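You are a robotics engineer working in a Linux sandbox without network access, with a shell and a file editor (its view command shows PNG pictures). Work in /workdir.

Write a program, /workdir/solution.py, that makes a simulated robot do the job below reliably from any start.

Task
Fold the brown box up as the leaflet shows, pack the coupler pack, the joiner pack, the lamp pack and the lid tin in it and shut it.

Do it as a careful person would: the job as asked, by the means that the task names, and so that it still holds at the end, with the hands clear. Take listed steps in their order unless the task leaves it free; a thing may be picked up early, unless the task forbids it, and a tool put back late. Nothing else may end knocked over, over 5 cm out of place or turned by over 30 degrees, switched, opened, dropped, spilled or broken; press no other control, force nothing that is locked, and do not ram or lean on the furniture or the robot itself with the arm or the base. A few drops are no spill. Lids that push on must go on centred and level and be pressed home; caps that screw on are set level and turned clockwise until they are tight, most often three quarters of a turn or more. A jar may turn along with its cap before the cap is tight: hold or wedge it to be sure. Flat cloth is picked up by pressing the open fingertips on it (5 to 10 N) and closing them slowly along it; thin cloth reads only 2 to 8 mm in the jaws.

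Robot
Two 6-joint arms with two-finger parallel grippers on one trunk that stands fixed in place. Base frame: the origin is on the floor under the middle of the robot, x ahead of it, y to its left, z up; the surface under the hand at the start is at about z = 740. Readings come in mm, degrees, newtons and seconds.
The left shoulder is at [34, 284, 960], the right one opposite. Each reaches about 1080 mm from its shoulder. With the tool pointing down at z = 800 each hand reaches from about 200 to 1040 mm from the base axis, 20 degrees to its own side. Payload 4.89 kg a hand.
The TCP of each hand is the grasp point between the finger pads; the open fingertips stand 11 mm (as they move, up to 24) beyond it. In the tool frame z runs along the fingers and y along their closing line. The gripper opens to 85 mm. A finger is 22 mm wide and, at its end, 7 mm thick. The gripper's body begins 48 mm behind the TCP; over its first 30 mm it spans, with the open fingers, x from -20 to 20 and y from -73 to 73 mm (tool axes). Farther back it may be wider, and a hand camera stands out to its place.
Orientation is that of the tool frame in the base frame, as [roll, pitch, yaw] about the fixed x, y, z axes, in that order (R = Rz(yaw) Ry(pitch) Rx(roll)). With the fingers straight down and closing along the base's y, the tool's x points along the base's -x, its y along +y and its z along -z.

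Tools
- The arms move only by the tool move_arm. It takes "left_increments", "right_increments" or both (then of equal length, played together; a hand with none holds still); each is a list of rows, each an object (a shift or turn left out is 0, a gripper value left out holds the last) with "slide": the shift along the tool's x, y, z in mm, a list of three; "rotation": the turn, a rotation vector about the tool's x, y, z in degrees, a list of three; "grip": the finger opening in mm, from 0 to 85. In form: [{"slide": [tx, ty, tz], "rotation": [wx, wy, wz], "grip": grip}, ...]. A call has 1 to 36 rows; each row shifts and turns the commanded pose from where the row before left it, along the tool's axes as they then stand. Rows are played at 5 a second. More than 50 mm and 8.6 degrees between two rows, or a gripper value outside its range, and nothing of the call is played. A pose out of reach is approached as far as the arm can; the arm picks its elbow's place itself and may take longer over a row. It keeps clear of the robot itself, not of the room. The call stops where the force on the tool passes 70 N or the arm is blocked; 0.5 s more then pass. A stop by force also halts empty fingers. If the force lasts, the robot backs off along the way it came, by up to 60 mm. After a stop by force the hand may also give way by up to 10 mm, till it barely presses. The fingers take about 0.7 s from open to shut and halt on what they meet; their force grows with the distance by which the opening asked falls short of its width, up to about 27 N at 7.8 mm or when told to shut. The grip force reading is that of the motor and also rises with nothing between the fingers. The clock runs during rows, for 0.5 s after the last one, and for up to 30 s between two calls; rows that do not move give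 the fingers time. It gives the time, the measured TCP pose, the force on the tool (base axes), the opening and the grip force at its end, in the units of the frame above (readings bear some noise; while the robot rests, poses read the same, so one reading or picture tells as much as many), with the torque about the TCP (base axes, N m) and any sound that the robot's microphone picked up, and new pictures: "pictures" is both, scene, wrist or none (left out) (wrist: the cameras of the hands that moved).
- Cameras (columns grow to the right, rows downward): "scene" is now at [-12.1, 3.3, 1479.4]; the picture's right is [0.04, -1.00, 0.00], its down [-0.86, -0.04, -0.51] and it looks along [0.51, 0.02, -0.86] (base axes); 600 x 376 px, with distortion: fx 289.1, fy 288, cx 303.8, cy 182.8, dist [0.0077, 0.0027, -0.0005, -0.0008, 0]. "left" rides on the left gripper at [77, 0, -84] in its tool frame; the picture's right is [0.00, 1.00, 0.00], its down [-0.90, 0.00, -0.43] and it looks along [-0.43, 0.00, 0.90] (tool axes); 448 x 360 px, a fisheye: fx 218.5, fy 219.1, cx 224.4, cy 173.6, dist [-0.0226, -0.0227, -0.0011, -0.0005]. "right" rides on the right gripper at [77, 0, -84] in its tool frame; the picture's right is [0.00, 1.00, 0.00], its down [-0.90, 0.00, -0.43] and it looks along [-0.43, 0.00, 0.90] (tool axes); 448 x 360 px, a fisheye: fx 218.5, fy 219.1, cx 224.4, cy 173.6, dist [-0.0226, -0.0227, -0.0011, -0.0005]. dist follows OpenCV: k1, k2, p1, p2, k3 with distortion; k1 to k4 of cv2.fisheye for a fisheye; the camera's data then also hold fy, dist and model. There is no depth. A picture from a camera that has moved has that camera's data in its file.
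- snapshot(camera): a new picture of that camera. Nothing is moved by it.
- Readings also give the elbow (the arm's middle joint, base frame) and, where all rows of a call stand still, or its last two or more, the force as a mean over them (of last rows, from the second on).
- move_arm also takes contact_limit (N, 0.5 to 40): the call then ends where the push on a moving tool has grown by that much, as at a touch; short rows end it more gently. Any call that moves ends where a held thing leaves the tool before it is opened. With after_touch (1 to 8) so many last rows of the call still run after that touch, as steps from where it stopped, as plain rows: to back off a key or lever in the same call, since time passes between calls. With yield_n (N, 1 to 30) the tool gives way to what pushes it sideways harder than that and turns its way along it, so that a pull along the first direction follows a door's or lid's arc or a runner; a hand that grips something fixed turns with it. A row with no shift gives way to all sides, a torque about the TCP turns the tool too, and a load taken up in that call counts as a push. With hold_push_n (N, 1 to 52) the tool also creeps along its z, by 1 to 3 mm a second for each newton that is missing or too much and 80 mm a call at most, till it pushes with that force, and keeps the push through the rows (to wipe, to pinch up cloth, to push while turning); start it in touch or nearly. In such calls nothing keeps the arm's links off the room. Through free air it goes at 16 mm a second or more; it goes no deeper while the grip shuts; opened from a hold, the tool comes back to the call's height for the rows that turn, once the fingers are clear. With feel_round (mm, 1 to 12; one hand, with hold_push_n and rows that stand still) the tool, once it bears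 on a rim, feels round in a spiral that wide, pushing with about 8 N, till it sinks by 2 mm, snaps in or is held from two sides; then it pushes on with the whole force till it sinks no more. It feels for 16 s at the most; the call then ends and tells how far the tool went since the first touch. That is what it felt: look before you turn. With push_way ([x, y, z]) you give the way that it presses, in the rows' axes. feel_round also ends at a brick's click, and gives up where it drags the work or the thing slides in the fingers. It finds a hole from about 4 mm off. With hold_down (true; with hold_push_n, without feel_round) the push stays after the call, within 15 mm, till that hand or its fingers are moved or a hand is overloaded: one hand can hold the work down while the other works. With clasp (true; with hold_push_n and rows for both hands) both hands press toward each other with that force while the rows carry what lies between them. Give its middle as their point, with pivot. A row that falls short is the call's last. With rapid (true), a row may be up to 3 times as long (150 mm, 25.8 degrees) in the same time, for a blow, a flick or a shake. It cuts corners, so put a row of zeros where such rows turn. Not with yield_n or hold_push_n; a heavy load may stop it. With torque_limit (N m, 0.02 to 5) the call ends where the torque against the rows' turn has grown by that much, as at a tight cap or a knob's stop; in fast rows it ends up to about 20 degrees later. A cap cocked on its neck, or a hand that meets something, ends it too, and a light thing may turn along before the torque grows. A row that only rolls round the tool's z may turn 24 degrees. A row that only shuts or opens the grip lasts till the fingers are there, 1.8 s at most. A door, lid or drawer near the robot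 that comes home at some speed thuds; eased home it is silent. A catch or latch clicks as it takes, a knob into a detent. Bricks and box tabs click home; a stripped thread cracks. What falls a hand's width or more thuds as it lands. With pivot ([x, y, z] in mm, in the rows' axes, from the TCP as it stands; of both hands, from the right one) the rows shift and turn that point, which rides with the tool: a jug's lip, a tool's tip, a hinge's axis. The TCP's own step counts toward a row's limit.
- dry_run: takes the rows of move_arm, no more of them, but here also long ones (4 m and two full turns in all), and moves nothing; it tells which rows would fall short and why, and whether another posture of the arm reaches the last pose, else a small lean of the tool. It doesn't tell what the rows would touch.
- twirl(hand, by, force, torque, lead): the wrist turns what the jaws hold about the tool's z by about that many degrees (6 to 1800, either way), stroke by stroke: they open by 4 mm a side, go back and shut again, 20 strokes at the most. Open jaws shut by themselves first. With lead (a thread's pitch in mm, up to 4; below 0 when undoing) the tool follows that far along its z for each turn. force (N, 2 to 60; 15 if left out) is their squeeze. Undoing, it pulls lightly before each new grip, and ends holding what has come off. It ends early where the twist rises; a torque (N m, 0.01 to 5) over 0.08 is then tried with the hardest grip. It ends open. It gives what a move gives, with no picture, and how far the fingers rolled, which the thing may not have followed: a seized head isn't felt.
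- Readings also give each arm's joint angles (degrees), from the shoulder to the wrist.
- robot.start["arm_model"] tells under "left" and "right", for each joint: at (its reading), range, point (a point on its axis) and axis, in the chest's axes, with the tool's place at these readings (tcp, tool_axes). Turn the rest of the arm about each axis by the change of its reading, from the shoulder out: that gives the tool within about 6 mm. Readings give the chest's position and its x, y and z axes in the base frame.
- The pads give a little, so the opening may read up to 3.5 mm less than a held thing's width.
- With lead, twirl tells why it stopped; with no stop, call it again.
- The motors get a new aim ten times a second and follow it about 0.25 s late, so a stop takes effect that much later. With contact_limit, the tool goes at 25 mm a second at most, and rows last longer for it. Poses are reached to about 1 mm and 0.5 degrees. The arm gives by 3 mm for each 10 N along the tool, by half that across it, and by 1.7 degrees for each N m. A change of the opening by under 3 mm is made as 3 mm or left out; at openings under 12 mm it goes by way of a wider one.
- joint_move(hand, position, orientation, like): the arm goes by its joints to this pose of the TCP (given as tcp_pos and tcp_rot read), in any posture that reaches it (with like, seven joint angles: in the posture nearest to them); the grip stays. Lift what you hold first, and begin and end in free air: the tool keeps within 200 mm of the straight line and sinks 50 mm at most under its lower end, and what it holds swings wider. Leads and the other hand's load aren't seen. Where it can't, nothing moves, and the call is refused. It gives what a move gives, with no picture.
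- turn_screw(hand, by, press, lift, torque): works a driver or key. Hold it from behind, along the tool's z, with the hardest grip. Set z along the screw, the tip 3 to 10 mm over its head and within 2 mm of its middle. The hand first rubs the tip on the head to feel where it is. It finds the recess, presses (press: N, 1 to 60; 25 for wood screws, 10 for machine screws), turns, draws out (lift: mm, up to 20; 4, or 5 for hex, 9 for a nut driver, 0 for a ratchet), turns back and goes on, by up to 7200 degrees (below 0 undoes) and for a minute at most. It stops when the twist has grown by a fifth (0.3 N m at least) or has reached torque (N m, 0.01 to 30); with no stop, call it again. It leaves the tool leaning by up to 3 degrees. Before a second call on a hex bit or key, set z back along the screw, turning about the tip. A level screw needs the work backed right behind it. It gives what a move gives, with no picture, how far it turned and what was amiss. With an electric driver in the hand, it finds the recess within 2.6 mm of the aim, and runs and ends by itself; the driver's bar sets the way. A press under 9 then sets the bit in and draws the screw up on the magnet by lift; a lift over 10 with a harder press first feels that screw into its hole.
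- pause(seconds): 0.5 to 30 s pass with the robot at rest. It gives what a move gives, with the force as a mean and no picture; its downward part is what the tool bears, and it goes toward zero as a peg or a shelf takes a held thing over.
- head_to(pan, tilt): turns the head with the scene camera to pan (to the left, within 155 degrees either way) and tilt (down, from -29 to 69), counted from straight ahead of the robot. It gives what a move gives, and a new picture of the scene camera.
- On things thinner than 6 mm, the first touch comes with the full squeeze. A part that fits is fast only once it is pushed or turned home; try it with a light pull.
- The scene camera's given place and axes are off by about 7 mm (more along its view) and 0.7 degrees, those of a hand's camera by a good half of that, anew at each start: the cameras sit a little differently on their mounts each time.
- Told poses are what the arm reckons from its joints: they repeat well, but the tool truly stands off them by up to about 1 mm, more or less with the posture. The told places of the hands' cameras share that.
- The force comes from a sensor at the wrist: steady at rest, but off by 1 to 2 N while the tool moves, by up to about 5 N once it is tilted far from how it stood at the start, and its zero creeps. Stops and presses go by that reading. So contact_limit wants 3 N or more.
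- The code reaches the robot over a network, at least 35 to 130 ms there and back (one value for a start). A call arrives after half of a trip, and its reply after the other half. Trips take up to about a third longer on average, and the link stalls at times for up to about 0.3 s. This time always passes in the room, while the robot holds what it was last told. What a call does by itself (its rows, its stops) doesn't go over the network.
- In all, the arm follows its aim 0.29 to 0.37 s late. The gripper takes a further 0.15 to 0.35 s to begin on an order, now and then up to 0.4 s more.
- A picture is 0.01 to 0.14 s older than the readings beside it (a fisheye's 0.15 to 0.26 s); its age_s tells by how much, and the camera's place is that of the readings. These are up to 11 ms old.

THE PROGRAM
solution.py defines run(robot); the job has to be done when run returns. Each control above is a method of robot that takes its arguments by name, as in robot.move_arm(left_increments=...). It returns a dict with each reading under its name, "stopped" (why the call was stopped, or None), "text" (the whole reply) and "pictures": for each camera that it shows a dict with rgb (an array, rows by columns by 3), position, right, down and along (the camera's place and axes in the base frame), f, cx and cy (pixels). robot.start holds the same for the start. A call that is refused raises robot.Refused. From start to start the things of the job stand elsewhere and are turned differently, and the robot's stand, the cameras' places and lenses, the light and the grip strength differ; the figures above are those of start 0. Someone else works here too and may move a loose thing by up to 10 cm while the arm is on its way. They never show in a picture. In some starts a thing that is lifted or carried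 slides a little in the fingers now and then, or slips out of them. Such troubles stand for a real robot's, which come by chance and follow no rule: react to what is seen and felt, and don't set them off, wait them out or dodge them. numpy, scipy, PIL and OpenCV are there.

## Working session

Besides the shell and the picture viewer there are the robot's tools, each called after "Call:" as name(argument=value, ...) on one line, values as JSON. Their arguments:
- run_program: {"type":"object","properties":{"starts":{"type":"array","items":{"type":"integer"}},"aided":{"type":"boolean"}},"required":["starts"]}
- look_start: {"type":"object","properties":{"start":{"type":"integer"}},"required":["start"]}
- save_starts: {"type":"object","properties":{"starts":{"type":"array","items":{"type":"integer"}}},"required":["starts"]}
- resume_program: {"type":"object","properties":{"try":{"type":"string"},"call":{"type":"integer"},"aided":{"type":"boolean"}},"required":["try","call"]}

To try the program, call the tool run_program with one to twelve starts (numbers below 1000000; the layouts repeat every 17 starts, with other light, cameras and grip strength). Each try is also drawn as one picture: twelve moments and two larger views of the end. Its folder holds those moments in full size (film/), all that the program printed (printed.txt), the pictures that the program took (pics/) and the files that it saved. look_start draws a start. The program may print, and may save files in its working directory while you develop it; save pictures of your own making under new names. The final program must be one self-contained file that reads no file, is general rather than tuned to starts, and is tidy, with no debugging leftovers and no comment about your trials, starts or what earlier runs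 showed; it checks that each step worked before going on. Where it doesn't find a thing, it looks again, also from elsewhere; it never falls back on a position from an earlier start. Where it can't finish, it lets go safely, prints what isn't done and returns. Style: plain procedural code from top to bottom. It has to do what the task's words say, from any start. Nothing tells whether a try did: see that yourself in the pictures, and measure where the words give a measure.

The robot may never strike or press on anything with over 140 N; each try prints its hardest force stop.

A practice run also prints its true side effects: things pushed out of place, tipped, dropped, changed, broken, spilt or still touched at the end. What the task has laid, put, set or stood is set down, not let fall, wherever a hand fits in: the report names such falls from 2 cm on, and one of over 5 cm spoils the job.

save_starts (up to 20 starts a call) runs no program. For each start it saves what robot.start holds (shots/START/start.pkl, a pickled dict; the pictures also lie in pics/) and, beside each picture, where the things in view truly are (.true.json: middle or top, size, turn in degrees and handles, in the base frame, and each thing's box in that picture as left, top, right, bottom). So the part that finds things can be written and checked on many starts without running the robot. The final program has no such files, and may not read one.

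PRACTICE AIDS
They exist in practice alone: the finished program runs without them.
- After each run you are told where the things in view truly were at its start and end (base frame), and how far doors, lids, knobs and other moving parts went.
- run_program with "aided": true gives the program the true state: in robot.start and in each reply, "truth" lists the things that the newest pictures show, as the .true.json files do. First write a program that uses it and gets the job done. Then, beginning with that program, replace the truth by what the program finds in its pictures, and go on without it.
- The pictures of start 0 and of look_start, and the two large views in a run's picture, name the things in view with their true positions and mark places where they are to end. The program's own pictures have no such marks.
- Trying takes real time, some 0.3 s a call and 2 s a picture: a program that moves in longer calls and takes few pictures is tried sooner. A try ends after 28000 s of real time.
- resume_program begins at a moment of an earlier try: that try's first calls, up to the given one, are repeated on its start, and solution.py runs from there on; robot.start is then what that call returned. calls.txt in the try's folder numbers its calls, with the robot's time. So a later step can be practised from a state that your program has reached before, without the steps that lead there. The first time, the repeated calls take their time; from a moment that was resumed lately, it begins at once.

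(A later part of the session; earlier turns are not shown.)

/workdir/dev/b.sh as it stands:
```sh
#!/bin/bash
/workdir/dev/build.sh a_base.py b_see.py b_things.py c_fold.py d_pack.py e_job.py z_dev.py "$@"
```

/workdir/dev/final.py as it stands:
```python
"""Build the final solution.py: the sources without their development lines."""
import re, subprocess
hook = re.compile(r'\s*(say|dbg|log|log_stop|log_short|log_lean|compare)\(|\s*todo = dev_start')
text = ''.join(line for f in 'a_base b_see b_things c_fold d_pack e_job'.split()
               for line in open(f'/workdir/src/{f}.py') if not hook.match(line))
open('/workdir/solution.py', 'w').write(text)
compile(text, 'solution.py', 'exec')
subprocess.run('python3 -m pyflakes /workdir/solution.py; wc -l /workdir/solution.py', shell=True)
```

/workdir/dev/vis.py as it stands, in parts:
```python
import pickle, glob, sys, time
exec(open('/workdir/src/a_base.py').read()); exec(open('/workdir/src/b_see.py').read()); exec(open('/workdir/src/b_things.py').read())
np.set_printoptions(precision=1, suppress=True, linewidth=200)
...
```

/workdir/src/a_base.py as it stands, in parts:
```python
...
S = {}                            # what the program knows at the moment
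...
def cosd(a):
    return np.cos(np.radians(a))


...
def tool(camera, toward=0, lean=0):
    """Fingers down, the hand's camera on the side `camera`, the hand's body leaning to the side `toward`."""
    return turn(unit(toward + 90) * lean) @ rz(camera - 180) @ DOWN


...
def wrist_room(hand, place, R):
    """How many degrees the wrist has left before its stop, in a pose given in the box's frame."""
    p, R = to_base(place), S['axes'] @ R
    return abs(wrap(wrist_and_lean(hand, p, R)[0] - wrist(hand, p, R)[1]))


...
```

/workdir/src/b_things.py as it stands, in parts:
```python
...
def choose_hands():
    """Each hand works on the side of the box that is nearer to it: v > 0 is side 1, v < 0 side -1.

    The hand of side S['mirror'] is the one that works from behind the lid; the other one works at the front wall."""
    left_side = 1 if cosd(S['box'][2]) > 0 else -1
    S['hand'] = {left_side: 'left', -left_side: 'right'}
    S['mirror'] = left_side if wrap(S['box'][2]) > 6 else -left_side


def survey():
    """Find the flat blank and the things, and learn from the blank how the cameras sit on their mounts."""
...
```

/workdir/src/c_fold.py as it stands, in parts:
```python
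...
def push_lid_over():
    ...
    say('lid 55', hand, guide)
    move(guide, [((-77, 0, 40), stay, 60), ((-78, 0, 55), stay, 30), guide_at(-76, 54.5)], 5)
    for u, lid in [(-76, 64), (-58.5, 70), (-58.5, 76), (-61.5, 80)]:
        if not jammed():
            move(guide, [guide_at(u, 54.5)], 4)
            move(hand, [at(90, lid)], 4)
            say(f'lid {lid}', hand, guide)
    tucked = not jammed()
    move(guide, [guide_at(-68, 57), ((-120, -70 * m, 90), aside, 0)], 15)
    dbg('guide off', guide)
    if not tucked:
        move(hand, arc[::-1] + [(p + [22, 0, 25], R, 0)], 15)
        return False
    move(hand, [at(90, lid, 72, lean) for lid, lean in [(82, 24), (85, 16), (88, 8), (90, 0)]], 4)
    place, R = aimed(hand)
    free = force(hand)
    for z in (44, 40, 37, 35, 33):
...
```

Call:
resume_program(try="071_start215", call=575, aided=true)

```text
start 215: the program ran to its end; ended at 1325 s after 246 calls; force stops 5, the hardest at 70 N; side effects: none; picture: runs/072_start215/film.png
truly, at the start (base frame, mm): brown box middle [487.0, 105.0, 741.0], turned -85.0 degrees; coupler pack middle [344.0, 282.0, 749.0], turned -179.0 degrees; brown box inside top [489.0, 105.0, 743.0], turned -85.0 degrees; joiner pack middle [515.0, 348.0, 749.0], turned -18.0 degrees; lamp pack middle [560.0, -124.0, 749.0], turned 54.0 degrees; lid tin middle [336.0, -112.0, 749.0], turned -114.0 degrees; brown box right back ear middle [579.0, -1.0, 741.0], turned to 0.0 degrees (shut 90.0, open 0.0); brown box right lid wing middle [657.0, 17.0, 741.0], turned to 0.0 degrees (shut 90.0, open 0.0); brown box right side middle [498.0, -9.0, 741.0], turned to 0.0 degrees (shut 90.0, open 0.0); brown box right front ear middle [414.0, -17.0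, 741.0], turned to -0.0 degrees (shut 90.0, open 0.0); box leaflet middle [880.0, 75.0, 873.0], turned -81.0 degrees; brown box lid middle [645.0, 120.0, 741.0], turned to -0.0 degrees (shut 90.0, open 0.0); brown box back wall middle [569.0, 112.0, 741.0], turned to -0.0 degrees (shut 90.0, open 0.0); brown box lid flap middle [717.0, 126.0, 741.0], turned to 0.0 degrees (shut 90.0, open 0.0); brown box left lid wing middle [638.0, 223.0, 741.0], turned to 0.0 degrees (shut 90.0, open 0.0); brown box left back ear middle [558.0, 226.0, 741.0], turned to 0.0 degrees (shut 90.0, open 0.0)
truly, at the end (base frame, mm): brown box middle [585.0, 120.0, 741.0], turned 92.0 degrees; coupler pack middle [556.0, 84.0, 752.0], turned 91.0 degrees; brown box inside top [583.0, 120.0, 743.0], turned 92.0 degrees; joiner pack middle [604.0, 84.0, 752.0], turned -89.0 degrees; lamp pack middle [606.0, 160.0, 752.0], turned -89.0 degrees; lid tin middle [555.0, 160.0, 752.0], turned 67.0 degrees; brown box lid flap middle [532.0, 118.0, 884.0], turned to 78.6 degrees (shut 90.0, open 0.0); brown box lid middle [506.0, 118.0, 830.0], turned to 48.1 degrees (shut 90.0, open 0.0); brown box left lid wing middle [525.0, 32.0, 830.0], turned to 92.2 degrees (shut 90.0, open 0.0); brown box wall top middle [641.0, 122.0, 787.0], turned to 76.5 degrees (shut 90.0, open 0.0); brown box inner wall middle [637.0, 121.0, 766.0], turned to 102.4 degrees (shut 90.0, open 0.0); brown box front wall middle [644.0, 122.0, 764.0], turned to 89.5 degrees (shut 90.0, open 0.0); brown box left front ear middle [643.0, 58.0, 765.0], turned to 89.6 degrees (shut 90.0, open 0.0); brown box left back ear middle [530.0, 52.0, 765.0], turned to 88.2 degrees (shut 90.0, open 0.0); brown box left side middle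 [588.0, 28.0, 764.0], turned to 88.5 degrees (shut 90.0, open 0.0); brown box back wall middle [511.0, 118.0, 759.0], turned to 50.7 degrees (shut 90.0, open 0.0)
truly, parts that move: brown box right back ear turns from 90 (shut) to 0 (open) degrees: 0 at the start, -2.4 to 154.3 on the way, 87.8 at the end; brown box right lid wing turns from 90 (shut) to 0 (open) degrees: 0 at the start, 0 to 165.5 on the way, 92.2 at the end; brown box right side turns from 90 (shut) to 0 (open) degrees: 0 at the start, 0 to 135.6 on the way, 88.5 at the end; brown box right front ear turns from 90 (shut) to 0 (open) degrees: -0 at the start, -2.4 to 152.9 on the way, 89.6 at the end; brown box lid turns from 90 (shut) to 0 (open) degrees: -0 at the start, -0.6 to 83.1 on the way, 48.1 at the end; brown box back wall turns from 90 (shut) to 0 (open) degrees: -0 at the start, -0.2 to 90.6 on the way, 50.7 at the end; brown box lid flap turns from 90 (shut) to 0 (open) degrees: 0 at the start, 0 to 132.2 on the way, 78.6 at the end; brown box left lid wing turns from 90 (shut) to 0 (open) degrees: 0 at the start, -0.2 to 165.7 on the way, 92.2 at the end
Trouble while trying to raise the back wall: forced break-off
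Trouble while trying to shut the lid: the left arm could not follow its path
Trouble while trying to shut the lid: the left arm could not follow its path
Trouble while trying to shut the lid: the left arm could not follow its path
Not done: shut the lid
```

```bash
cd /workdir && d=$(ls -d runs/072*); echo $d; cut -c1-190 $d/log.txt | head -34; tail -4 $d/log.txt | cut -c1-200
```

```text
runs/072_start215
[961] === raise the back wall 
    find d2 0.93 moved [-0.7 -0.4 -0.2] err [-0.4  0.4  0.2]  FW=90 IW=102 LBE=88 LS=89 RBE=87 RLW=95 RS=89 WT=77
[970] hold | l [ 0.  -9.6  6. ] F[ 6.9 -0.3 33.7] w20 
    find d3 0.82 moved [ 0.5 -0.6 -0.4] err [ 0.1  0.9 -0.2]  FW=90 IW=102 LBE=88 LS=89 flap=78 RBE=87 RS=88 WT=77
[984] catch, edge off -0.6 | r [224.3  -0.2   0.4] F[7.1 1.1 3.9] w36 
[987] lifted | r [140.6   0.2 136.2] F[ 1.2 -0.4  0.1] w36 
     back lifted BW=16 FW=90 IW=102 LBE=88 LS=88 flap=78 RBE=87 RS=88 WT=77 [ 1.1  0.9 -0.2]
TROUBLE RuntimeError('forced break-off')
     FAILED BW=82 FW=90 IW=102 LBE=89 LLW=95 LS=88 lid=9 flap=78 RBE=89 RLW=95 RS=88 WT=77 [ 1.1  0.9 -0.2]
[998] === raise the back wall 
    rival 0.52 0.73 [26.4  1.4  0.2]
    find d5 0.73 moved [26.4  1.4  0.2] err [-1.2  0.6  0.1]  BW=33 LBE=88 LLW=95 LS=88 flap=78 RBE=88 RLW=95 RS=88 WT=77
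    folds back lid [38 27 34 39 40 52 65 56 40 40 44 40 43 42 19 17 13  8 15]
    find d6 0.84 moved [0.4 0.1 0.2] err [-1.7  0.4  0.2]  LBE=88 LLW=95 LS=88 flap=78 RBE=88 RLW=95 RS=88
    folds back lid [30 29 39 41 40 49 64 55 43 41 48 42 44 44 20 20 14  5  6]
    find d7 0.86 moved [-1.3  0.1  0.3] err [-0.3  0.3  0.5]  BW=33 FW=90 IW=102 LBE=88 LS=88 RBE=88 RLW=95 RS=88 WT=77
[1021] hold | l [ -0.8 -10.1   5.7] F[ 7.1 -2.2 32.8] w21 
    find d8 0.84 moved [ 0.9 -0.9 -0.4] err [-0.2  1.2  0.1]  BW=33 FW=90 IW=102 LBE=88 LFE=90 LS=88 flap=78 RBE=88 RS=88 WT=77
     back lifted BW=33 FW=90 IW=102 LBE=88 LFE=90 LS=88 flap=78 RBE=88 RS=88 WT=77 [-0.2  1.2  0.1]
[1040] back up | r [ 70.4  -0.1 138.2] F[-0.8  0.   0.9] w36 
    find d9 0.89 moved [ 2.   0.4 -0.1] err [-1.2  0.8  0. ]  BW=44 LBE=88 LFE=90 LLW=95 LS=88 flap=78 RBE=88 RLW=95 RS=88
    folds back lid [28 29 32 33 30 38 40 43 67 49 38 43 43 43 23 18 25  8  2]
    find d10 0.88 moved [-0.1  0.2  0.2] err [-1.2  0.6  0.2]  BW=44 LBE=88 LLW=95 LS=88 flap=78 RLW=95 RS=88
    folds back lid [33 33 31 32 29 36 37 47 67 51 40 44 45 45 26 25 21 12 10]
[1057] === pack the things 
    coupler pack d11 [ 253.9 -192.7] -1 err [-0.3  0.3] 0 z9
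    lean left [ 6.9 -3. ] gap 592
[1069] down | l [ 253.6 -193.7    6.6] F[-0.3  0.1  0.2] w82 
[1072] gripped 62 | l [ 253.9 -193.     6.1] F[-1.   0.2 -0.1] w62 
    way [ 253.9 -192.8  200.  -210.    20.  -210.    20.  -150. ]
    find d12 0.95 moved [-0.   0.4 -0.1] err [-1.2  0.2  0.1]  BW=44 FW=90 IW=102 LBE=88 LFE=90 LLW=95 LS=88 RBE=88 WT=77
[1084] over slot, off [-2.5 -0.2] True | l [27.6 35.  65.4] F[-1.2 -0.1 -1.2] w62 
[1089] set down | l [30.  35.3 10. ] F[-0.7  1.6  0.6] w62 STOP stopped in row 16 (left hand): the force on the tool changed by as much as was asked; the commanded pose now l
    coupler pack d13 [27.7 35.1] 89 err [-3.1 -0.2] -1 z12
TROUBLE RuntimeError('the left arm could not follow its path')
     FAILED BW=86 FW=90 IW=102 LBE=89 LFE=90 LLW=92 LS=88 lid=83 flap=92 RLW=92 RS=88 WT=76 [-0.2  0.2 -0.2]
NOT DONE shut the lid
     end BW=51 FW=90 IW=102 LBE=88 LFE=90 LLW=92 LS=88 lid=48 flap=79 RBE=88 WT=76 [-0.2  0.2 -0.2]
```

```bash
cd /workdir && grep -m1 -A22 "shut the lid" runs/072_start215/log.txt | sed 's/ hand out of reach, approached as far as the arm can//' | cut -c1-230; for k in 205 214 216 222; do echo "# $k";  grep -m1 -A22 "shut the lid" runs/071_start$k/log.txt | grep "lean\|~~\|lid 80"| cut -c1-200; done
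```

```text
[1222] === shut the lid 
    find d25 0.87 moved [-0.7 -0.5  0.2] err [-0.7  0.5  0.3]  BW=44 FW=90 IW=102 LBE=88 LLW=95 LS=88 RBE=88 RS=88 WT=77
[1238] lid 55 | r [ 3.6  6.2 91.7] F[ 0.1 -0.5  2.5] w0 | l [-72.8  -0.2  36.1] F[-3.3 -0.2 -0.6] w60 
[1243] lid 64 | r [-2.3  6.3 83.8] F[-1.9  0.8  3.2] w0 | l [-75.9  -5.8  54.6] F[ 0.8  0.2 -1.4] w0 
[1246] lid 70 | r [-5.6  6.2 77.2] F[0.  0.9 3.4] w0 | l [-59.3  -5.6  53.7] F[-0.4 -1.  -1.5] w0 
[1248] lid 76 | r [-7.8  5.9 71.4] F[1.1 0.6 6.2] w0 | l [-59.1  -6.2  54.3] F[-2.9  0.3 -1.1] w0 
[1250] lid 80 | r [-9.6  6.2 66.8] F[-0.3  0.1  5. ] w0 | l [-61.6  -6.3  53.9] F[-1.1  0.  -2.6] w0 
   ~~ ['left: row 5 (row 5: joint 6 at its end (1 is at the shoulder); short by 9.0 mm and 1.0 degrees)']
TROUBLE RuntimeError('the left arm could not follow its path')
     FAILED BW=90 FW=90 IW=102 LBE=90 LFE=90 LLW=95 LS=88 lid=78 flap=98 RLW=95 RS=88 WT=77 [ 2.3  0.5 -0.7]
[1254] === shut the lid 
    find d26 0.69 moved [2.6 0.  0.4] err [-0.3  0.5 -0.3]  FW=90 IW=102 LFE=90 LLW=95 LS=88 lid=43 flap=79 RLW=95 RS=88 WT=77
[1273] lid 55 | r [ 3.1  5.7 92.2] F[-1.5  0.1  2.6] w0 | l [-72.2  -0.4  36.2] F[-1.5 -0.5 -0.1] w60 
[1278] lid 64 | r [-2.9  5.6 83.3] F[-1.1  0.7  1.9] w0 | l [-75.9  -5.7  54.3] F[ 1.2  0.3 -0.8] w0 
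[1282] lid 70 | r [-6.   5.9 77.2] F[-2.   0.8  2.6] w0 | l [-58.1  -5.3  54.9] F[ 0.1  0.2 -1.3] w0 
[1284] lid 76 | r [-8.9  6.  70.5] F[-0.6  0.7  3. ] w0 | l [-58.3  -6.4  54.9] F[-0.3  0.  -1.7] w0 
[1286] lid 80 | r [-9.9  5.9 66.5] F[-2.  1.  3.] w0 | l [-61.   -5.8  54.7] F[ 1.4 -0.1 -1.3] w0 
   ~~ ['left: row 5 (row 5: joint 6 at its end (1 is at the shoulder); short by 9.0 mm and 1.0 degrees)']
TROUBLE RuntimeError('the left arm could not follow its path')
     FAILED BW=86 FW=90 IW=102 LBE=89 LFE=90 LLW=93 LS=88 lid=83 flap=92 RLW=93 RS=88 WT=77 [-0.3  0.5 -0.3]
[1290] === shut the lid 
    find d27 0.72 moved [-0.1  0.2  0.1] err [-0.2  0.2 -0.2]  FW=90 IW=102 LFE=90 LLW=93 LS=88 lid=48 flap=79 RBE=88 RLW=93 RS=88 WT=76
[1309] lid 55 | r [ 3.3  5.6 92.8] F[-1.4  1.1  3.5] w0 | l [-72.8  -0.4  35.6] F[-1.2 -0.2  0.1] w60 
# 205
[992] lid 80 | l [-9.6 -5.7 66.7] F[ 4.2 -0.5  6. ] w0 | r [-61.5   6.4  54.6] F[-2.3  0.2  0.9] w0 
# 214
    lean left [  8.7 -13.7] gap 398
[1162] lid 80 | l [-9.9 -5.6 67.3] F[3.8 0.2 3.4] w0 | r [-61.4   5.8  54.3] F[-1.3  0.2  1.4] w0 
# 216
    lean left [-9.2  5.6] gap 503
[1094] lid 80 | r [-10.1   6.2  66.7] F[3.  0.5 3. ] w0 | l [-61.6  -6.1  54. ] F[-1.1 -0.3 -0.5] w0 
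# 222
    lean right [5.5 0. ] gap 397
[1012] lid 80 | r [-10.3   6.3  66.7] F[ 0.4 -1.3  1.9] w0 | l [-61.5  -5.4  54.5] F[-2.2  0.  -0.2] w0 
```

```bash
cd /workdir && python3 - <<'E'
def sub(f, pairs):
    s = open(f).read()
    for a, b in pairs:
        assert s.count(a) == 1, (a, s.count(a))
        s = s.replace(a, b)
    open(f, 'w').write(s)
sub('/workdir/src/c_fold.py', [("((-120, -70 * m, 90), aside, 0)], 15)", "((-120, -70 * m, 90), tool(180 + 25 * m, -90 * m, 22), 0)], 15)")])
sub('/workdir/src/b_things.py', [('''the other one works at the front wall."""
''', '''the other one works at the front wall.
    Where the front wall faces away from the robot, that has to be the hand whose wrist has more room there."""
'''), ('''> 6 else -left_side
''', '''> 6 else -left_side
    if cosd(S['box'][2]) < -0.9:
        S['mirror'] = min((1, -1), key=lambda s: wrist_room(S['hand'][s], (-72, 0, 0), tool(180)))
''')])
E
OMP_NUM_THREADS=1 python3 dev/clear.py 2>&1 | cut -c1-220; sed -i 's/^TARGETS = .*/TARGETS = {215: 186, 232: 178, 205: 190, 207: 172, 216: 181}/' src/y_turn.py && dev/b.sh y_turn.py
```

```text
(4, 'sweep_ear<fold_ears') known 48 body-body; n<12: 4 n<0: 4 [(-10, (635, 46, -84), 'cam-body'), (-10, (635, -46, 84), 'cam-body')] [-84, 84]
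(5, 'lift_panel<crease_front') known 51 body-body; n<12: 1 n<0: 0 [(4, (686, 0, -180), 'cam-body')] [-180]
(5, 'overfold<crease_front') known 58 body-body; n<12: 1 n<0: 0 [(0, (686, 0, -180), 'cam-body')] [-180]
(6, 'grip<press_tabs_home') known 46 body-link; n<12: 10 n<0: 10 [(-12, (466, 144, -72), 'cam-body'), (-12, (466, -144, 72), 'cam-body')] [-84, -72, 72, 84]
(6, 'press_tabs_home<roll_front') known 26 finger-body; n<12: 10 n<0: 10 [(-18, (425, -46, 84), 'link-cam'), (-18, (626, 44, -72), 'link-cam')] [-84, -72, 72, 84]
(7, 'overfold<fold_up') known -9 cam-body; n<12: 96 n<0: 96 [(-12, (686, 0, -180), 'cam-body'), (-9, (654, 44, -108), 'cam-body')] [-180]
(8, 'overfold<fold_up') known 59 body-body; n<12: 8 n<0: 4 [(-1, (435, 46, -96), 'cam-body'), (-1, (435, -46, 96), 'cam-body')] [-108, -96, 96, 108]
```

Call:
run_program(starts=[215,232,205,207], aided=true)

```text
start 215: the program ran to its end; ended at 834 s after 507 calls; force stops 1, the hardest at 77 N; side effects: none; picture: runs/073_start215/film.png
truly, at the start (base frame, mm): brown box middle [487.0, 105.0, 741.0], turned -85.0 degrees; coupler pack middle [344.0, 282.0, 749.0], turned -179.0 degrees; brown box inside top [489.0, 105.0, 743.0], turned -85.0 degrees; joiner pack middle [515.0, 348.0, 749.0], turned -18.0 degrees; lamp pack middle [560.0, -124.0, 749.0], turned 54.0 degrees; lid tin middle [336.0, -112.0, 749.0], turned -114.0 degrees; brown box right back ear middle [579.0, -1.0, 741.0], turned to 0.0 degrees (shut 90.0, open 0.0); brown box right lid wing middle [657.0, 17.0, 741.0], turned to 0.0 degrees (shut 90.0, open 0.0); brown box right side middle [498.0, -9.0, 741.0], turned to 0.0 degrees (shut 90.0, open 0.0); brown box right front ear middle [414.0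, -17.0, 741.0], turned to -0.0 degrees (shut 90.0, open 0.0); box leaflet middle [880.0, 75.0, 873.0], turned -81.0 degrees; brown box lid middle [645.0, 120.0, 741.0], turned to -0.0 degrees (shut 90.0, open 0.0); brown box back wall middle [569.0, 112.0, 741.0], turned to -0.0 degrees (shut 90.0, open 0.0); brown box lid flap middle [717.0, 126.0, 741.0], turned to 0.0 degrees (shut 90.0, open 0.0); brown box left lid wing middle [638.0, 223.0, 741.0], turned to 0.0 degrees (shut 90.0, open 0.0); brown box left back ear middle [558.0, 226.0, 741.0], turned to 0.0 degrees (shut 90.0, open 0.0)
truly, at the end (base frame, mm): brown box middle [489.0, 185.0, 742.0], turned 98.0 degrees; coupler pack middle [344.0, 317.0, 749.0], turned -146.0 degrees; brown box inside top [487.0, 185.0, 743.0], turned 98.0 degrees; joiner pack middle [619.0, 379.0, 749.0], turned -9.0 degrees; lamp pack middle [536.0, -166.0, 749.0], turned 81.0 degrees; lid tin middle [336.0, -112.0, 749.0], turned -114.0 degrees; brown box back wall middle [408.0, 173.0, 742.0], turned to -0.2 degrees (shut 90.0, open 0.0); brown box left back ear middle [443.0, 111.0, 765.0], turned to 88.7 degrees (shut 90.0, open 0.0); brown box right back ear middle [423.0, 243.0, 765.0], turned to 86.9 degrees (shut 90.0, open 0.0); brown box lid middle [332.0, 162.0, 742.0], turned to 0.1 degrees (shut 90.0, open 0.0); brown box lid flap middle [276.0, 154.0, 759.0], turned to 81.1 degrees (shut 90.0, open 0.0); brown box left lid wing middle [345.0, 60.0, 742.0], turned to 0.7 degrees (shut 90.0, open 0.0); brown box right lid wing middle [315.0, 264.0, 742.0], turned to 0.7 degrees (shut 90.0, open 0.0); brown box left side middle [502.0, 94.0, 764.0], turned to 88.8 degrees (shut 90.0, open 0.0); brown box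 right side middle [476.0, 276.0, 764.0], turned to 88.8 degrees (shut 90.0, open 0.0); brown box wall top middle [545.0, 193.0, 787.0], turned to 81.6 degrees (shut 90.0, open 0.0)
truly, parts that move: brown box right back ear turns from 90 (shut) to 0 (open) degrees: 0 at the start, -2.6 to 153.2 on the way, 86.9 at the end; brown box right lid wing turns from 90 (shut) to 0 (open) degrees: 0 at the start, 0 to 0.7 on the way, 0.7 at the end; brown box right side turns from 90 (shut) to 0 (open) degrees: 0 at the start, 0 to 135.7 on the way, 88.8 at the end; brown box right front ear turns from 90 (shut) to 0 (open) degrees: -0 at the start, -2.7 to 152.8 on the way, 89.6 at the end; brown box lid turns from 90 (shut) to 0 (open) degrees: -0 at the start, -0.2 to 0.3 on the way, 0.1 at the end; brown box back wall turns from 90 (shut) to 0 (open) degrees: -0 at the start, -0.8 to 0.3 on the way, -0.2 at the end; brown box lid flap turns from 90 (shut) to 0 (open) degrees: 0 at the start, -0.1 to 136.2 on the way, 81.1 at the end; brown box left lid wing turns from 90 (shut) to 0 (open) degrees: 0 at the start, -0.1 to 0.7 on the way, 0.7 at the end
Trouble while trying to fold the flap up: the left hand could not reach its place
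Trouble while trying to fold the flap up: the left hand could not reach its place
Trouble while trying to fold the flap up: the left hand could not reach its place
Not done: fold the flap up; fold the first wing up; fold the second wing up; raise the back wall; pack the things; shut the lid

start 232: the program ran to its end; ended at 1221 s after 705 calls; force stops 1, the hardest at 70 N; side effects: none; picture: runs/073_start232/film.png
truly, at the start (base frame, mm): brown box middle [487.0, 105.0, 741.0], turned -85.0 degrees; coupler pack middle [344.0, 282.0, 749.0], turned -179.0 degrees; brown box inside top [489.0, 105.0, 743.0], turned -85.0 degrees; joiner pack middle [515.0, 348.0, 749.0], turned -18.0 degrees; lamp pack middle [560.0, -124.0, 749.0], turned 54.0 degrees; lid tin middle [336.0, -112.0, 749.0], turned -114.0 degrees; brown box right lid wing middle [657.0, 17.0, 741.0], turned to 0.0 degrees (shut 90.0, open 0.0); brown box right back ear middle [579.0, -1.0, 741.0], turned to 0.0 degrees (shut 90.0, open 0.0); brown box right side middle [498.0, -9.0, 741.0], turned to 0.0 degrees (shut 90.0, open 0.0); brown box lid middle [645.0, 120.0, 741.0], turned to -0.0 degrees (shut 90.0, open 0.0); brown box back wall middle [569.0, 112.0, 741.0], turned to -0.0 degrees (shut 90.0, open 0.0); box leaflet middle [880.0, 75.0, 873.0], turned -81.0 degrees; brown box lid flap middle [717.0, 126.0, 741.0], turned to 0.0 degrees (shut 90.0, open 0.0); brown box left side middle [477.0, 219.0, 741.0], turned to 0.0 degrees (shut 90.0, open 0.0); brown box right front ear middle [414.0, -17.0, 741.0], turned to -0.0 degrees (shut 90.0, open 0.0); brown box left back ear middle [558.0, 226.0, 741.0], turned to 0.0 degrees (shut 90.0, open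 0.0)
truly, at the end (base frame, mm): brown box left side middle [559.0, 25.0, 764.0], turned to 89.6 degrees (shut 90.0, open 0.0); brown box right side middle [572.0, 208.0, 764.0], turned to 89.6 degrees (shut 90.0, open 0.0); folded red t-shirt middle [390.0, -337.0, 771.0], turned 1.0 degrees; folded red t-shirt middle [397.0, -328.0, 750.0], turned -1.0 degrees; brown box lid middle [559.0, 117.0, 786.0], turned to 93.3 degrees (shut 90.0, open 0.0); brown box back wall middle [506.0, 121.0, 764.0], turned to 87.2 degrees (shut 90.0, open 0.0); brown box wall top middle [622.0, 112.0, 787.0], turned to 75.3 degrees (shut 90.0, open 0.0); brown box inner wall middle [618.0, 112.0, 766.0], turned to 103.5 degrees (shut 90.0, open 0.0); brown box front wall middle [625.0, 112.0, 764.0], turned to 89.6 degrees (shut 90.0, open 0.0); red t-shirt middle [784.0, -450.0, 743.0], its own corners (two of the hem, then the upper outer ends) [[524.0, -268.0, 742.0], [524.0, -632.0, 745.0], [911.0, -724.0, 745.0], [911.0, -176.0, 743.0]], the middle of its top edge [1008.0, -450.0, 742.0], 100% lying open; box leaflet middle [880.0, 75.0, 873.0], turned -81.0 degrees
truly, parts that move: brown box right lid wing turns from 90 (shut) to 0 (open) degrees: 0 at the start, -0.2 to 167 on the way, 95.6 at the end; brown box right back ear turns from 90 (shut) to 0 (open) degrees: 0 at the start, -3 to 153.6 on the way, 90.1 at the end; brown box right side turns from 90 (shut) to 0 (open) degrees: 0 at the start, 0 to 135.9 on the way, 89.6 at the end; brown box lid turns from 90 (shut) to 0 (open) degrees: -0 at the start, -0.2 to 93.3 on the way, 93.3 at the end; brown box back wall turns from 90 (shut) to 0 (open) degrees: -0 at the start, -0.3 to 90.6 on the way, 87.2 at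 the end; brown box lid flap turns from 90 (shut) to 0 (open) degrees: 0 at the start, -0.1 to 133.3 on the way, 86.3 at the end; brown box left side turns from 90 (shut) to 0 (open) degrees: 0 at the start, 0 to 135.5 on the way, 89.6 at the end; brown box right front ear turns from 90 (shut) to 0 (open) degrees: -0 at the start, -3.1 to 152.4 on the way, 89.6 at the end
The box is folded, packed and shut.

start 205: the program ran to its end; ended at 1005 s after 594 calls; force stops 0; side effects: none; picture: runs/073_start205/film.png
truly, at the start (base frame, mm): brown box middle [463.0, -20.0, 741.0], turned 118.0 degrees; coupler pack middle [286.0, 218.0, 749.0], turned 138.0 degrees; brown box inside top [462.0, -20.0, 743.0], turned 118.0 degrees; joiner pack middle [288.0, 105.0, 749.0], turned -80.0 degrees; lamp pack middle [556.0, -216.0, 749.0], turned -88.0 degrees; lid tin middle [251.0, -219.0, 749.0], turned -34.0 degrees; box leaflet middle [784.0, 63.0, 873.0], turned -92.0 degrees; red t-shirt middle [734.0, -550.0, 743.0], its own corners (two of the hem, then the upper outer ends) [[474.0, -368.0, 742.0], [474.0, -732.0, 745.0], [861.0, -824.0, 745.0], [861.0, -276.0, 743.0]], the middle of its top edge [958.0, -550.0, 742.0], 100% lying open; brown box inner wall middle [580.0, 44.0, 741.0], turned to 0.0 degrees (shut 90.0, open 0.0); brown box wall top middle [558.0, 32.0, 741.0], turned to -0.0 degrees (shut 90.0, open 0.0); brown box right front ear middle [483.0, 121.0, 741.0], turned to -0.0 degrees (shut 90.0, open 0.0); brown box front wall middle [535.0, 19.0, 741.0], turned to -0.0 degrees (shut 90.0, open 0.0); folded red t-shirt middle [340.0, -437.0, 771.0], turned 1.0 degrees; brown box left side middle [518.0, -120.0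, 741.0], turned to 0.0 degrees (shut 90.0, open 0.0); folded red t-shirt middle [347.0, -428.0, 750.0], turned -1.0 degrees; brown box right side middle [409.0, 81.0, 741.0], turned to 0.0 degrees (shut 90.0, open 0.0)
truly, at the end (base frame, mm): folded red t-shirt middle [340.0, -437.0, 771.0], turned 1.0 degrees; folded red t-shirt middle [347.0, -428.0, 750.0], turned -1.0 degrees; brown box right side middle [478.0, 43.0, 764.0], turned to 89.6 degrees (shut 90.0, open 0.0); brown box left side middle [524.0, -134.0, 764.0], turned to 89.6 degrees (shut 90.0, open 0.0); brown box wall top middle [555.0, -31.0, 787.0], turned to 74.9 degrees (shut 90.0, open 0.0); brown box lid middle [494.0, -47.0, 786.0], turned to 93.5 degrees (shut 90.0, open 0.0); brown box back wall middle [442.0, -60.0, 764.0], turned to 87.3 degrees (shut 90.0, open 0.0); brown box lid flap middle [547.0, -34.0, 767.0], turned to 86.1 degrees (shut 90.0, open 0.0); brown box inner wall middle [551.0, -32.0, 766.0], turned to 103.9 degrees (shut 90.0, open 0.0); brown box front wall middle [558.0, -31.0, 764.0], turned to 89.6 degrees (shut 90.0, open 0.0); box leaflet middle [784.0, 63.0, 873.0], turned -92.0 degrees; red t-shirt middle [734.0, -550.0, 743.0], its own corners (two of the hem, then the upper outer ends) [[474.0, -368.0, 742.0], [474.0, -732.0, 745.0], [861.0, -824.0, 745.0], [861.0, -276.0, 743.0]], the middle of its top edge [958.0, -550.0, 742.0], 100% lying open
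truly, parts that move: brown box inner wall turns from 90 (shut) to 0 (open) degrees: 0 at the start, 0 to 141.8 on the way, 103.9 at the end; brown box wall top turns from 90 (shut) to 0 (open) degrees: -0 at the start, -0.1 to 79.3 on the way, 74.9 at the end; brown box right front ear turns from 90 (shut) to 0 (open) degrees: -0 at the start, -1.8 to 154.6 on the way, 89.6 at the end; brown box front wall turns from 90 (shut) to 0 (open) degrees: -0 at the start, -0.2 to 90.6 on the way, 89.6 at the end; brown box left side turns from 90 (shut) to 0 (open) degrees: 0 at the start, 0 to 136.4 on the way, 89.6 at the end; brown box right side turns from 90 (shut) to 0 (open) degrees: 0 at the start, 0 to 135.2 on the way, 89.6 at the end; brown box right back ear turns from 90 (shut) to 0 (open) degrees: 0 at the start, -1.8 to 156.9 on the way, 89.4 at the end; brown box right lid wing turns from 90 (shut) to 0 (open) degrees: 0 at the start, 0 to 165.1 on the way, 94.4 at the end
The box is folded, packed and shut.

start 207: the program ran to its end; ended at 1350 s after 796 calls; force stops 2, the hardest at 70 N; side effects: none; picture: runs/073_start207/film.png
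truly, at the start (base frame, mm): brown box middle [464.0, -111.0, 741.0], turned -92.0 degrees; coupler pack middle [397.0, 133.0, 749.0], turned 31.0 degrees; brown box inside top [465.0, -111.0, 743.0], turned -92.0 degrees; joiner pack middle [591.0, 88.0, 749.0], turned -120.0 degrees; lamp pack middle [437.0, -316.0, 749.0], turned 30.0 degrees; lid tin middle [353.0, -331.0, 749.0], turned -14.0 degrees; brown box left lid wing middle [627.0, -12.0, 741.0], turned to 0.0 degrees (shut 90.0, open 0.0); brown box left back ear middle [548.0, 1.0, 741.0], turned to 0.0 degrees (shut 90.0, open 0.0); brown box right side middle [461.0, -225.0, 741.0], turned to 0.0 degrees (shut 90.0, open 0.0); brown box right back ear middle [542.0, -227.0, 741.0], turned to 0.0 degrees (shut 90.0, open 0.0); brown box lid middle [622.0, -115.0, 741.0], turned to -0.0 degrees (shut 90.0, open 0.0); brown box left side middle [467.0, 4.0, 741.0], turned to 0.0 degrees (shut 90.0, open 0.0); brown box lid flap middle [694.0, -117.0, 741.0], turned to 0.0 degrees (shut 90.0, open 0.0); folded red t-shirt middle [440.0, -537.0, 771.0], turned 1.0 degrees; brown box back wall middle [545.0, -113.0, 741.0], turned to -0.0 degrees (shut 90.0, open 0.0); brown box right front ear middle [376.0, -222.0, 741.0], turned to -0.0 degrees (shut 90.0, open 0.0)
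truly, at the end (base frame, mm): brown box left side middle [561.0, -130.0, 764.0], turned to 89.6 degrees (shut 90.0, open 0.0); brown box right side middle [598.0, 50.0, 764.0], turned to 89.6 degrees (shut 90.0, open 0.0); folded red t-shirt middle [440.0, -537.0, 771.0], turned 1.0 degrees; folded red t-shirt middle [447.0, -528.0, 750.0], turned -1.0 degrees; brown box back wall middle [521.0, -28.0, 764.0], turned to 87.2 degrees (shut 90.0, open 0.0); brown box lid middle [573.0, -39.0, 786.0], turned to 93.3 degrees (shut 90.0, open 0.0); brown box wall top middle [635.0, -52.0, 787.0], turned to 77.5 degrees (shut 90.0, open 0.0); brown box inner wall middle [631.0, -51.0, 766.0], turned to 101.4 degrees (shut 90.0, open 0.0); brown box front wall middle [638.0, -52.0, 764.0], turned to 89.5 degrees (shut 90.0, open 0.0)
truly, parts that move: brown box left lid wing turns from 90 (shut) to 0 (open) degrees: 0 at the start, 0 to 165.4 on the way, 94.8 at the end; brown box left back ear turns from 90 (shut) to 0 (open) degrees: 0 at the start, -2.4 to 154.7 on the way, 89.4 at the end; brown box right side turns from 90 (shut) to 0 (open) degrees: 0 at the start, 0 to 136.1 on the way, 89.6 at the end; brown box right back ear turns from 90 (shut) to 0 (open) degrees: 0 at the start, -3.4 to 155.1 on the way, 90.1 at the end; brown box lid turns from 90 (shut) to 0 (open) degrees: -0 at the start, -0.2 to 93.3 on the way, 93.3 at the end; brown box left side turns from 90 (shut) to 0 (open) degrees: 0 at the start, 0 to 135.6 on the way, 89.6 at the end; brown box lid flap turns from 90 (shut) to 0 (open) degrees: 0 at the start, 0 to 132.6 on the way, 86.3 at the end; brown box back wall turns from 90 (shut) to 0 (open) degrees: -0 at the start, -0.2 to 90.6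 on the way, 87.2 at the end
The box is folded, packed and shut.
```

```bash
cd /workdir && for d in runs/073*; do echo "## $d $(grep TURNED $d/log.txt) $(tail -1 $d/printed.txt)"; sed -n '/TURNED/,$p' $d/log.txt | grep "!!\|===\|~~\|TROUBLE\|FAILED" | grep -v "held thing" | grep -B1 "!!\|~~\|TROUBLE\|FAILED" | sed 's/ hand out of reach, approached as far as the arm can//' | cut -c1-170; done
```

```text
## runs/073_start205 TURNED [479. -45. 193.] The box is folded, packed and shut.
## runs/073_start207 TURNED [564. -39. 169.] The box is folded, packed and shut.
## runs/073_start215 TURNED [476. 180. 188.] Not done: fold the flap up; fold the first wing up; fold the second wing up; raise the back wall; pack the things; shut the lid
[726] === fold the flap up 
   ~~ ["left: row 9 (row 9: the arm would meet the robot's body; short by 15.0 mm and 7.0 degrees)"]
[785] !! | l [ 224.3 -102.1  167.6] F[-12.3   7.8  -5. ] w83 STOP stopped in row 1 (left hand): the arm was blocked (arm near the robot's body); the commanded pose is now
[786] !! | l [ 189.7 -140.7  172.5] F[-9.2 -1.2 -1.7] w84 STOP stopped in row 4 (left hand): the force on the tool passed its limit at 77 N (the readings are from after t
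TROUBLE RuntimeError('the left hand could not reach its place')
     FAILED IW=97 LBE=89 LS=89 flap=78 RBE=87 RS=89 WT=82 [ 3.8  1.6 -0. ]
[788] === fold the flap up 
   ~~ ["left: row 9 (row 9: the arm would meet the robot's body; short by 11.0 mm and 5.0 degrees)"]
   ~~ ["left: row 1 (row 1: the arm would meet the robot's body; short by 22.0 mm and 6.0 degrees)"]
[829] !! | l [ 222.2 -108.1  170.2] F[ 1.2 -0.4 -0.5] w85 STOP stopped in row 1 (left hand): the arm was blocked (arm near the robot's body); the commanded pose is now th
TROUBLE RuntimeError('the left hand could not reach its place')
     FAILED IW=97 LBE=89 LS=89 flap=81 RBE=87 RS=89 WT=82 [1.  1.6 0.1]
[830] === fold the flap up 
[831] !! | l [ 222.  -108.6  169.6] F[-0.6 -1.3 -0.4] w85 STOP stopped in row 1 (left hand): the arm was blocked (arm near the robot's body); the commanded pose is now th
[832] !! | l [ 222.1 -108.5  169.6] F[ 0.2 -0.5 -0.5] w85 STOP stopped in row 1 (left hand): the arm was blocked (arm near the robot's body); the commanded pose is now th
[832] !! | l [ 222.  -108.6  169.6] F[ 0.3 -0.3 -0.6] w85 STOP stopped in row 1 (left hand): the arm was blocked (arm near the robot's body); the commanded pose is now th
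TROUBLE RuntimeError('the left hand could not reach its place')
     FAILED IW=97 LBE=89 LS=89 flap=81 RBE=87 RS=89 WT=82 [1.  1.6 0.1]
## runs/073_start232 TURNED [548. 113. 176.] The box is folded, packed and shut.
```

```bash
cd /workdir && python3 dev/final.py && cp solution.py old/final_074.py && diff old/final_066.py solution.py | grep -c '^[<>]'; grep -n -i "debug\|dbg\|log(\|say(\|truth\|pickle\|open(" solution.py | grep -v "np.log" | head
```

```text
1396 /workdir/solution.py
45
python3.13: No module named pyflakes
```

Call:
run_program(starts=[306,307,308,309,310,311,312,313,314,315,316,317])

```text
start 306: the program ran to its end; ended at 877 s after 510 calls; force stops 0; side effects: none; picture: runs/074_start306/film.png
truly, at the start (base frame, mm): brown box middle [433.0, -70.0, 741.0], turned -86.0 degrees; coupler pack middle [382.0, 185.0, 749.0], turned -80.0 degrees; brown box inside top [435.0, -70.0, 743.0], turned -86.0 degrees; joiner pack middle [504.0, 131.0, 749.0], turned 135.0 degrees; lamp pack middle [571.0, -255.0, 749.0], turned -46.0 degrees; lid tin middle [400.0, -284.0, 749.0], turned 128.0 degrees; brown box left back ear middle [507.0, 49.0, 741.0], turned to 0.0 degrees (shut 90.0, open 0.0); brown box left lid wing middle [587.0, 44.0, 741.0], turned to 0.0 degrees (shut 90.0, open 0.0); brown box right lid wing middle [601.0, -162.0, 741.0], turned to 0.0 degrees (shut 90.0, open 0.0); red t-shirt middle [784.0, -600.0, 743.0], its own corners (two of the hem, then the upper outer ends) [[524.0, -418.0, 742.0], [524.0, -782.0, 745.0], [911.0, -874.0, 745.0], [911.0, -326.0, 743.0]], the middle of its top edge [1008.0, -600.0, 742.0], 100% lying open; brown box left side middle [426.0, 44.0, 741.0], turned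 to 0.0 degrees (shut 90.0, open 0.0); brown box right back ear middle [522.0, -178.0, 741.0], turned to 0.0 degrees (shut 90.0, open 0.0); brown box lid middle [591.0, -60.0, 741.0], turned to -0.0 degrees (shut 90.0, open 0.0); brown box back wall middle [515.0, -65.0, 741.0], turned to -0.0 degrees (shut 90.0, open 0.0); brown box lid flap middle [663.0, -55.0, 741.0], turned to 0.0 degrees (shut 90.0, open 0.0); brown box left front ear middle [341.0, 38.0, 741.0], turned to -0.0 degrees (shut 90.0, open 0.0)
truly, at the end (base frame, mm): folded red t-shirt middle [390.0, -487.0, 771.0], turned 1.0 degrees; folded red t-shirt middle [397.0, -478.0, 750.0], turned -1.0 degrees; brown box left side middle [436.0, 18.0, 764.0], turned to 89.7 degrees (shut 90.0, open 0.0); brown box right side middle [443.0, -165.0, 764.0], turned to 89.7 degrees (shut 90.0, open 0.0); brown box lid middle [446.0, -73.0, 785.0], turned to 93.8 degrees (shut 90.0, open 0.0); brown box wall top middle [383.0, -75.0, 787.0], turned to 78.6 degrees (shut 90.0, open 0.0); brown box lid flap middle [391.0, -75.0, 766.0], turned to 85.8 degrees (shut 90.0, open 0.0); brown box inner wall middle [387.0, -75.0, 766.0], turned to 100.3 degrees (shut 90.0, open 0.0); brown box front wall middle [380.0, -75.0, 764.0], turned to 89.5 degrees (shut 90.0, open 0.0); brown box back wall middle [499.0, -71.0, 764.0], turned to 87.3 degrees (shut 90.0, open 0.0)
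truly, parts that move: brown box left back ear turns from 90 (shut) to 0 (open) degrees: 0 at the start, -3.6 to 154.2 on the way, 89.4 at the end; brown box left lid wing turns from 90 (shut) to 0 (open) degrees: 0 at the start, 0 to 164.6 on the way, 94.1 at the end; brown box right lid wing turns from 90 (shut) to 0 (open) degrees: 0 at the start, 0 to 166.3 on the way, 95 at the end; brown box left side turns from 90 (shut) to 0 (open) degrees: 0 at the start, 0 to 136.2 on the way, 89.7 at the end; brown box right back ear turns from 90 (shut) to 0 (open) degrees: 0 at the start, -2.9 to 155.4 on the way, 89.4 at the end; brown box lid turns from 90 (shut) to 0 (open) degrees: -0 at the start, -0.1 to 95.1 on the way, 93.8 at the end; brown box back wall turns from 90 (shut) to 0 (open) degrees: -0 at the start, -0.2 to 90.6 on the way, 87.3 at the end; brown box lid flap turns from 90 (shut) to 0 (open) degrees: 0 at the start, 0 to 135.7 on the way, 85.8 at the end
The box is folded, packed and shut.

start 307: the program ran to its end; ended at 879 s after 522 calls; force stops 0; side effects: none; picture: runs/074_start307/film.png
truly, at the start (base frame, mm): brown box middle [463.0, -19.0, 741.0], turned 118.0 degrees; coupler pack middle [286.0, 218.0, 749.0], turned 138.0 degrees; brown box inside top [462.0, -20.0, 743.0], turned 118.0 degrees; joiner pack middle [288.0, 106.0, 749.0], turned -80.0 degrees; lamp pack middle [556.0, -215.0, 749.0], turned -87.0 degrees; lid tin middle [251.0, -219.0, 749.0], turned -34.0 degrees; box leaflet middle [784.0, 64.0, 873.0], turned -92.0 degrees; brown box left side middle [518.0, -120.0, 741.0], turned to 0.0 degrees (shut 90.0, open 0.0); brown box left back ear middle [446.0, -158.0, 741.0], turned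 to 0.0 degrees (shut 90.0, open 0.0); brown box left front ear middle [592.0, -79.0, 741.0], turned to -0.0 degrees (shut 90.0, open 0.0); red t-shirt middle [734.0, -550.0, 743.0], its own corners (two of the hem, then the upper outer ends) [[474.0, -367.0, 742.0], [475.0, -732.0, 745.0], [861.0, -824.0, 745.0], [861.0, -275.0, 743.0]], the middle of its top edge [958.0, -550.0, 742.0], 100% lying open; brown box right front ear middle [483.0, 121.0, 741.0], turned to -0.0 degrees (shut 90.0, open 0.0); brown box inner wall middle [580.0, 44.0, 741.0], turned to 0.0 degrees (shut 90.0, open 0.0); folded red t-shirt middle [340.0, -437.0, 771.0], turned 1.0 degrees; brown box left lid wing middle [371.0, -187.0, 741.0], turned to 0.0 degrees (shut 90.0, open 0.0); folded red t-shirt middle [347.0, -427.0, 750.0], turned -1.0 degrees
truly, at the end (base frame, mm): folded red t-shirt middle [340.0, -437.0, 771.0], turned 1.0 degrees; folded red t-shirt middle [347.0, -427.0, 750.0], turned -1.0 degrees; brown box right side middle [430.0, 60.0, 764.0], turned to 89.6 degrees (shut 90.0, open 0.0); brown box left side middle [519.0, -100.0, 764.0], turned to 89.6 degrees (shut 90.0, open 0.0); brown box wall top middle [524.0, 7.0, 787.0], turned to 76.7 degrees (shut 90.0, open 0.0); brown box back wall middle [422.0, -49.0, 764.0], turned to 87.2 degrees (shut 90.0, open 0.0); brown box front wall middle [527.0, 9.0, 764.0], turned to 89.5 degrees (shut 90.0, open 0.0); brown box inner wall middle [520.0, 6.0, 766.0], turned to 102.1 degrees (shut 90.0, open 0.0); brown box lid flap middle [516.0, 3.0, 767.0], turned to 86.3 degrees (shut 90.0, open 0.0); brown box lid middle [469.0, -23.0, 786.0], turned to 93.3 degrees (shut 90.0, open 0.0); box leaflet middle [784.0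, 64.0, 873.0], turned -92.0 degrees; red t-shirt middle [734.0, -550.0, 743.0], its own corners (two of the hem, then the upper outer ends) [[474.0, -367.0, 742.0], [475.0, -732.0, 745.0], [861.0, -824.0, 745.0], [861.0, -275.0, 743.0]], the middle of its top edge [958.0, -550.0, 742.0], 100% lying open
truly, parts that move: brown box left side turns from 90 (shut) to 0 (open) degrees: 0 at the start, 0 to 135.6 on the way, 89.6 at the end; brown box left back ear turns from 90 (shut) to 0 (open) degrees: 0 at the start, -2.4 to 154.9 on the way, 89.4 at the end; brown box left front ear turns from 90 (shut) to 0 (open) degrees: -0 at the start, -2.4 to 152.7 on the way, 89.6 at the end; brown box right front ear turns from 90 (shut) to 0 (open) degrees: -0 at the start, -2.4 to 153.5 on the way, 89.6 at the end; brown box inner wall turns from 90 (shut) to 0 (open) degrees: 0 at the start, 0 to 144.8 on the way, 102.1 at the end; brown box left lid wing turns from 90 (shut) to 0 (open) degrees: 0 at the start, 0 to 165 on the way, 94.3 at the end; brown box lid turns from 90 (shut) to 0 (open) degrees: -0 at the start, -0.1 to 93.3 on the way, 93.3 at the end; brown box back wall turns from 90 (shut) to 0 (open) degrees: -0 at the start, -0.2 to 90.6 on the way, 87.2 at the end
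The box is folded, packed and shut.

start 308: the program ran to its end; ended at 867 s after 507 calls; force stops 0; side effects: none; picture: runs/074_start308/film.png
truly, at the start (base frame, mm): brown box middle [372.0, 27.0, 741.0], turned -70.0 degrees; coupler pack middle [302.0, 203.0, 749.0], turned -159.0 degrees; brown box inside top [374.0, 27.0, 743.0], turned -70.0 degrees; joiner pack middle [432.0, 297.0, 749.0], turned 121.0 degrees; lamp pack middle [457.0, -174.0, 749.0], turned -81.0 degrees; lid tin middle [259.0, -192.0, 749.0], turned 74.0 degrees; brown box right back ear middle [487.0, -53.0, 741.0], turned to 0.0 degrees (shut 90.0, open 0.0); brown box right side middle [410.0, -81.0, 741.0], turned to 0.0 degrees (shut 90.0, open 0.0); brown box right lid wing middle [558.0, -17.0, 741.0], turned to 0.0 degrees (shut 90.0, open 0.0); brown box right front ear middle [331.0, -109.0, 741.0], turned to -0.0 degrees (shut 90.0, open 0.0); folded red t-shirt middle [340.0, -387.0, 771.0], turned 1.0 degrees; brown box left lid wing middle [489.0, 178.0, 741.0], turned to 0.0 degrees (shut 90.0, open 0.0); folded red t-shirt middle [347.0, -378.0, 750.0], turned -1.0 degrees; brown box back wall middle [449.0, 54.0, 741.0], turned to -0.0 degrees (shut 90.0, open 0.0); brown box lid flap middle [589.0, 104.0, 741.0], turned to 0.0 degrees (shut 90.0, open 0.0); brown box lid middle [521.0, 80.0, 741.0], turned to -0.0 degrees (shut 90.0, open 0.0)
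truly, at the end (base frame, mm): brown box middle [378.0, 26.0, 741.0], turned -70.0 degrees; brown box inside top [380.0, 27.0, 743.0], turned -70.0 degrees; folded red t-shirt middle [340.0, -387.0, 771.0], turned 1.0 degrees; folded red t-shirt middle [347.0, -378.0, 750.0], turned -1.0 degrees; brown box right side middle [409.0, -60.0, 764.0], turned to 89.6 degrees (shut 90.0, open 0.0); brown box left side middle [347.0, 112.0, 764.0], turned to 89.6 degrees (shut 90.0, open 0.0); brown box wall top middle [325.0, 7.0, 787.0], turned to 84.7 degrees (shut 90.0, open 0.0); brown box back wall middle [435.0, 47.0, 764.0], turned to 87.3 degrees (shut 90.0, open 0.0); brown box lid middle [385.0, 29.0, 786.0], turned to 93.7 degrees (shut 90.0, open 0.0); brown box lid flap middle [333.0, 10.0, 766.0], turned to 85.9 degrees (shut 90.0, open 0.0); brown box inner wall middle [329.0, 8.0, 765.0], turned to 94.4 degrees (shut 90.0, open 0.0); brown box front wall middle [322.0, 6.0, 764.0], turned to 89.4 degrees (shut 90.0, open 0.0)
truly, parts that move: brown box right back ear turns from 90 (shut) to 0 (open) degrees: 0 at the start, -2.5 to 153.8 on the way, 89.4 at the end; brown box right side turns from 90 (shut) to 0 (open) degrees: 0 at the start, 0 to 135.6 on the way, 89.6 at the end; brown box right lid wing turns from 90 (shut) to 0 (open) degrees: 0 at the start, 0 to 167.1 on the way, 95.6 at the end; brown box right front ear turns from 90 (shut) to 0 (open) degrees: -0 at the start, -2.5 to 153.9 on the way, 89.6 at the end; brown box left lid wing turns from 90 (shut) to 0 (open) degrees: 0 at the start, 0 to 166.1 on the way, 94.9 at the end; brown box back wall turns from 90 (shut) to 0 (open) degrees: -0 at the start, -0.2 to 90.6 on the way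, 87.3 at the end; brown box lid flap turns from 90 (shut) to 0 (open) degrees: 0 at the start, 0 to 134.8 on the way, 85.9 at the end; brown box lid turns from 90 (shut) to 0 (open) degrees: -0 at the start, -0.1 to 94.3 on the way, 93.7 at the end
The box is folded, packed and shut.

start 309: the program ran to its end; ended at 888 s after 518 calls; force stops 0; side effects: none; picture: runs/074_start309/film.png
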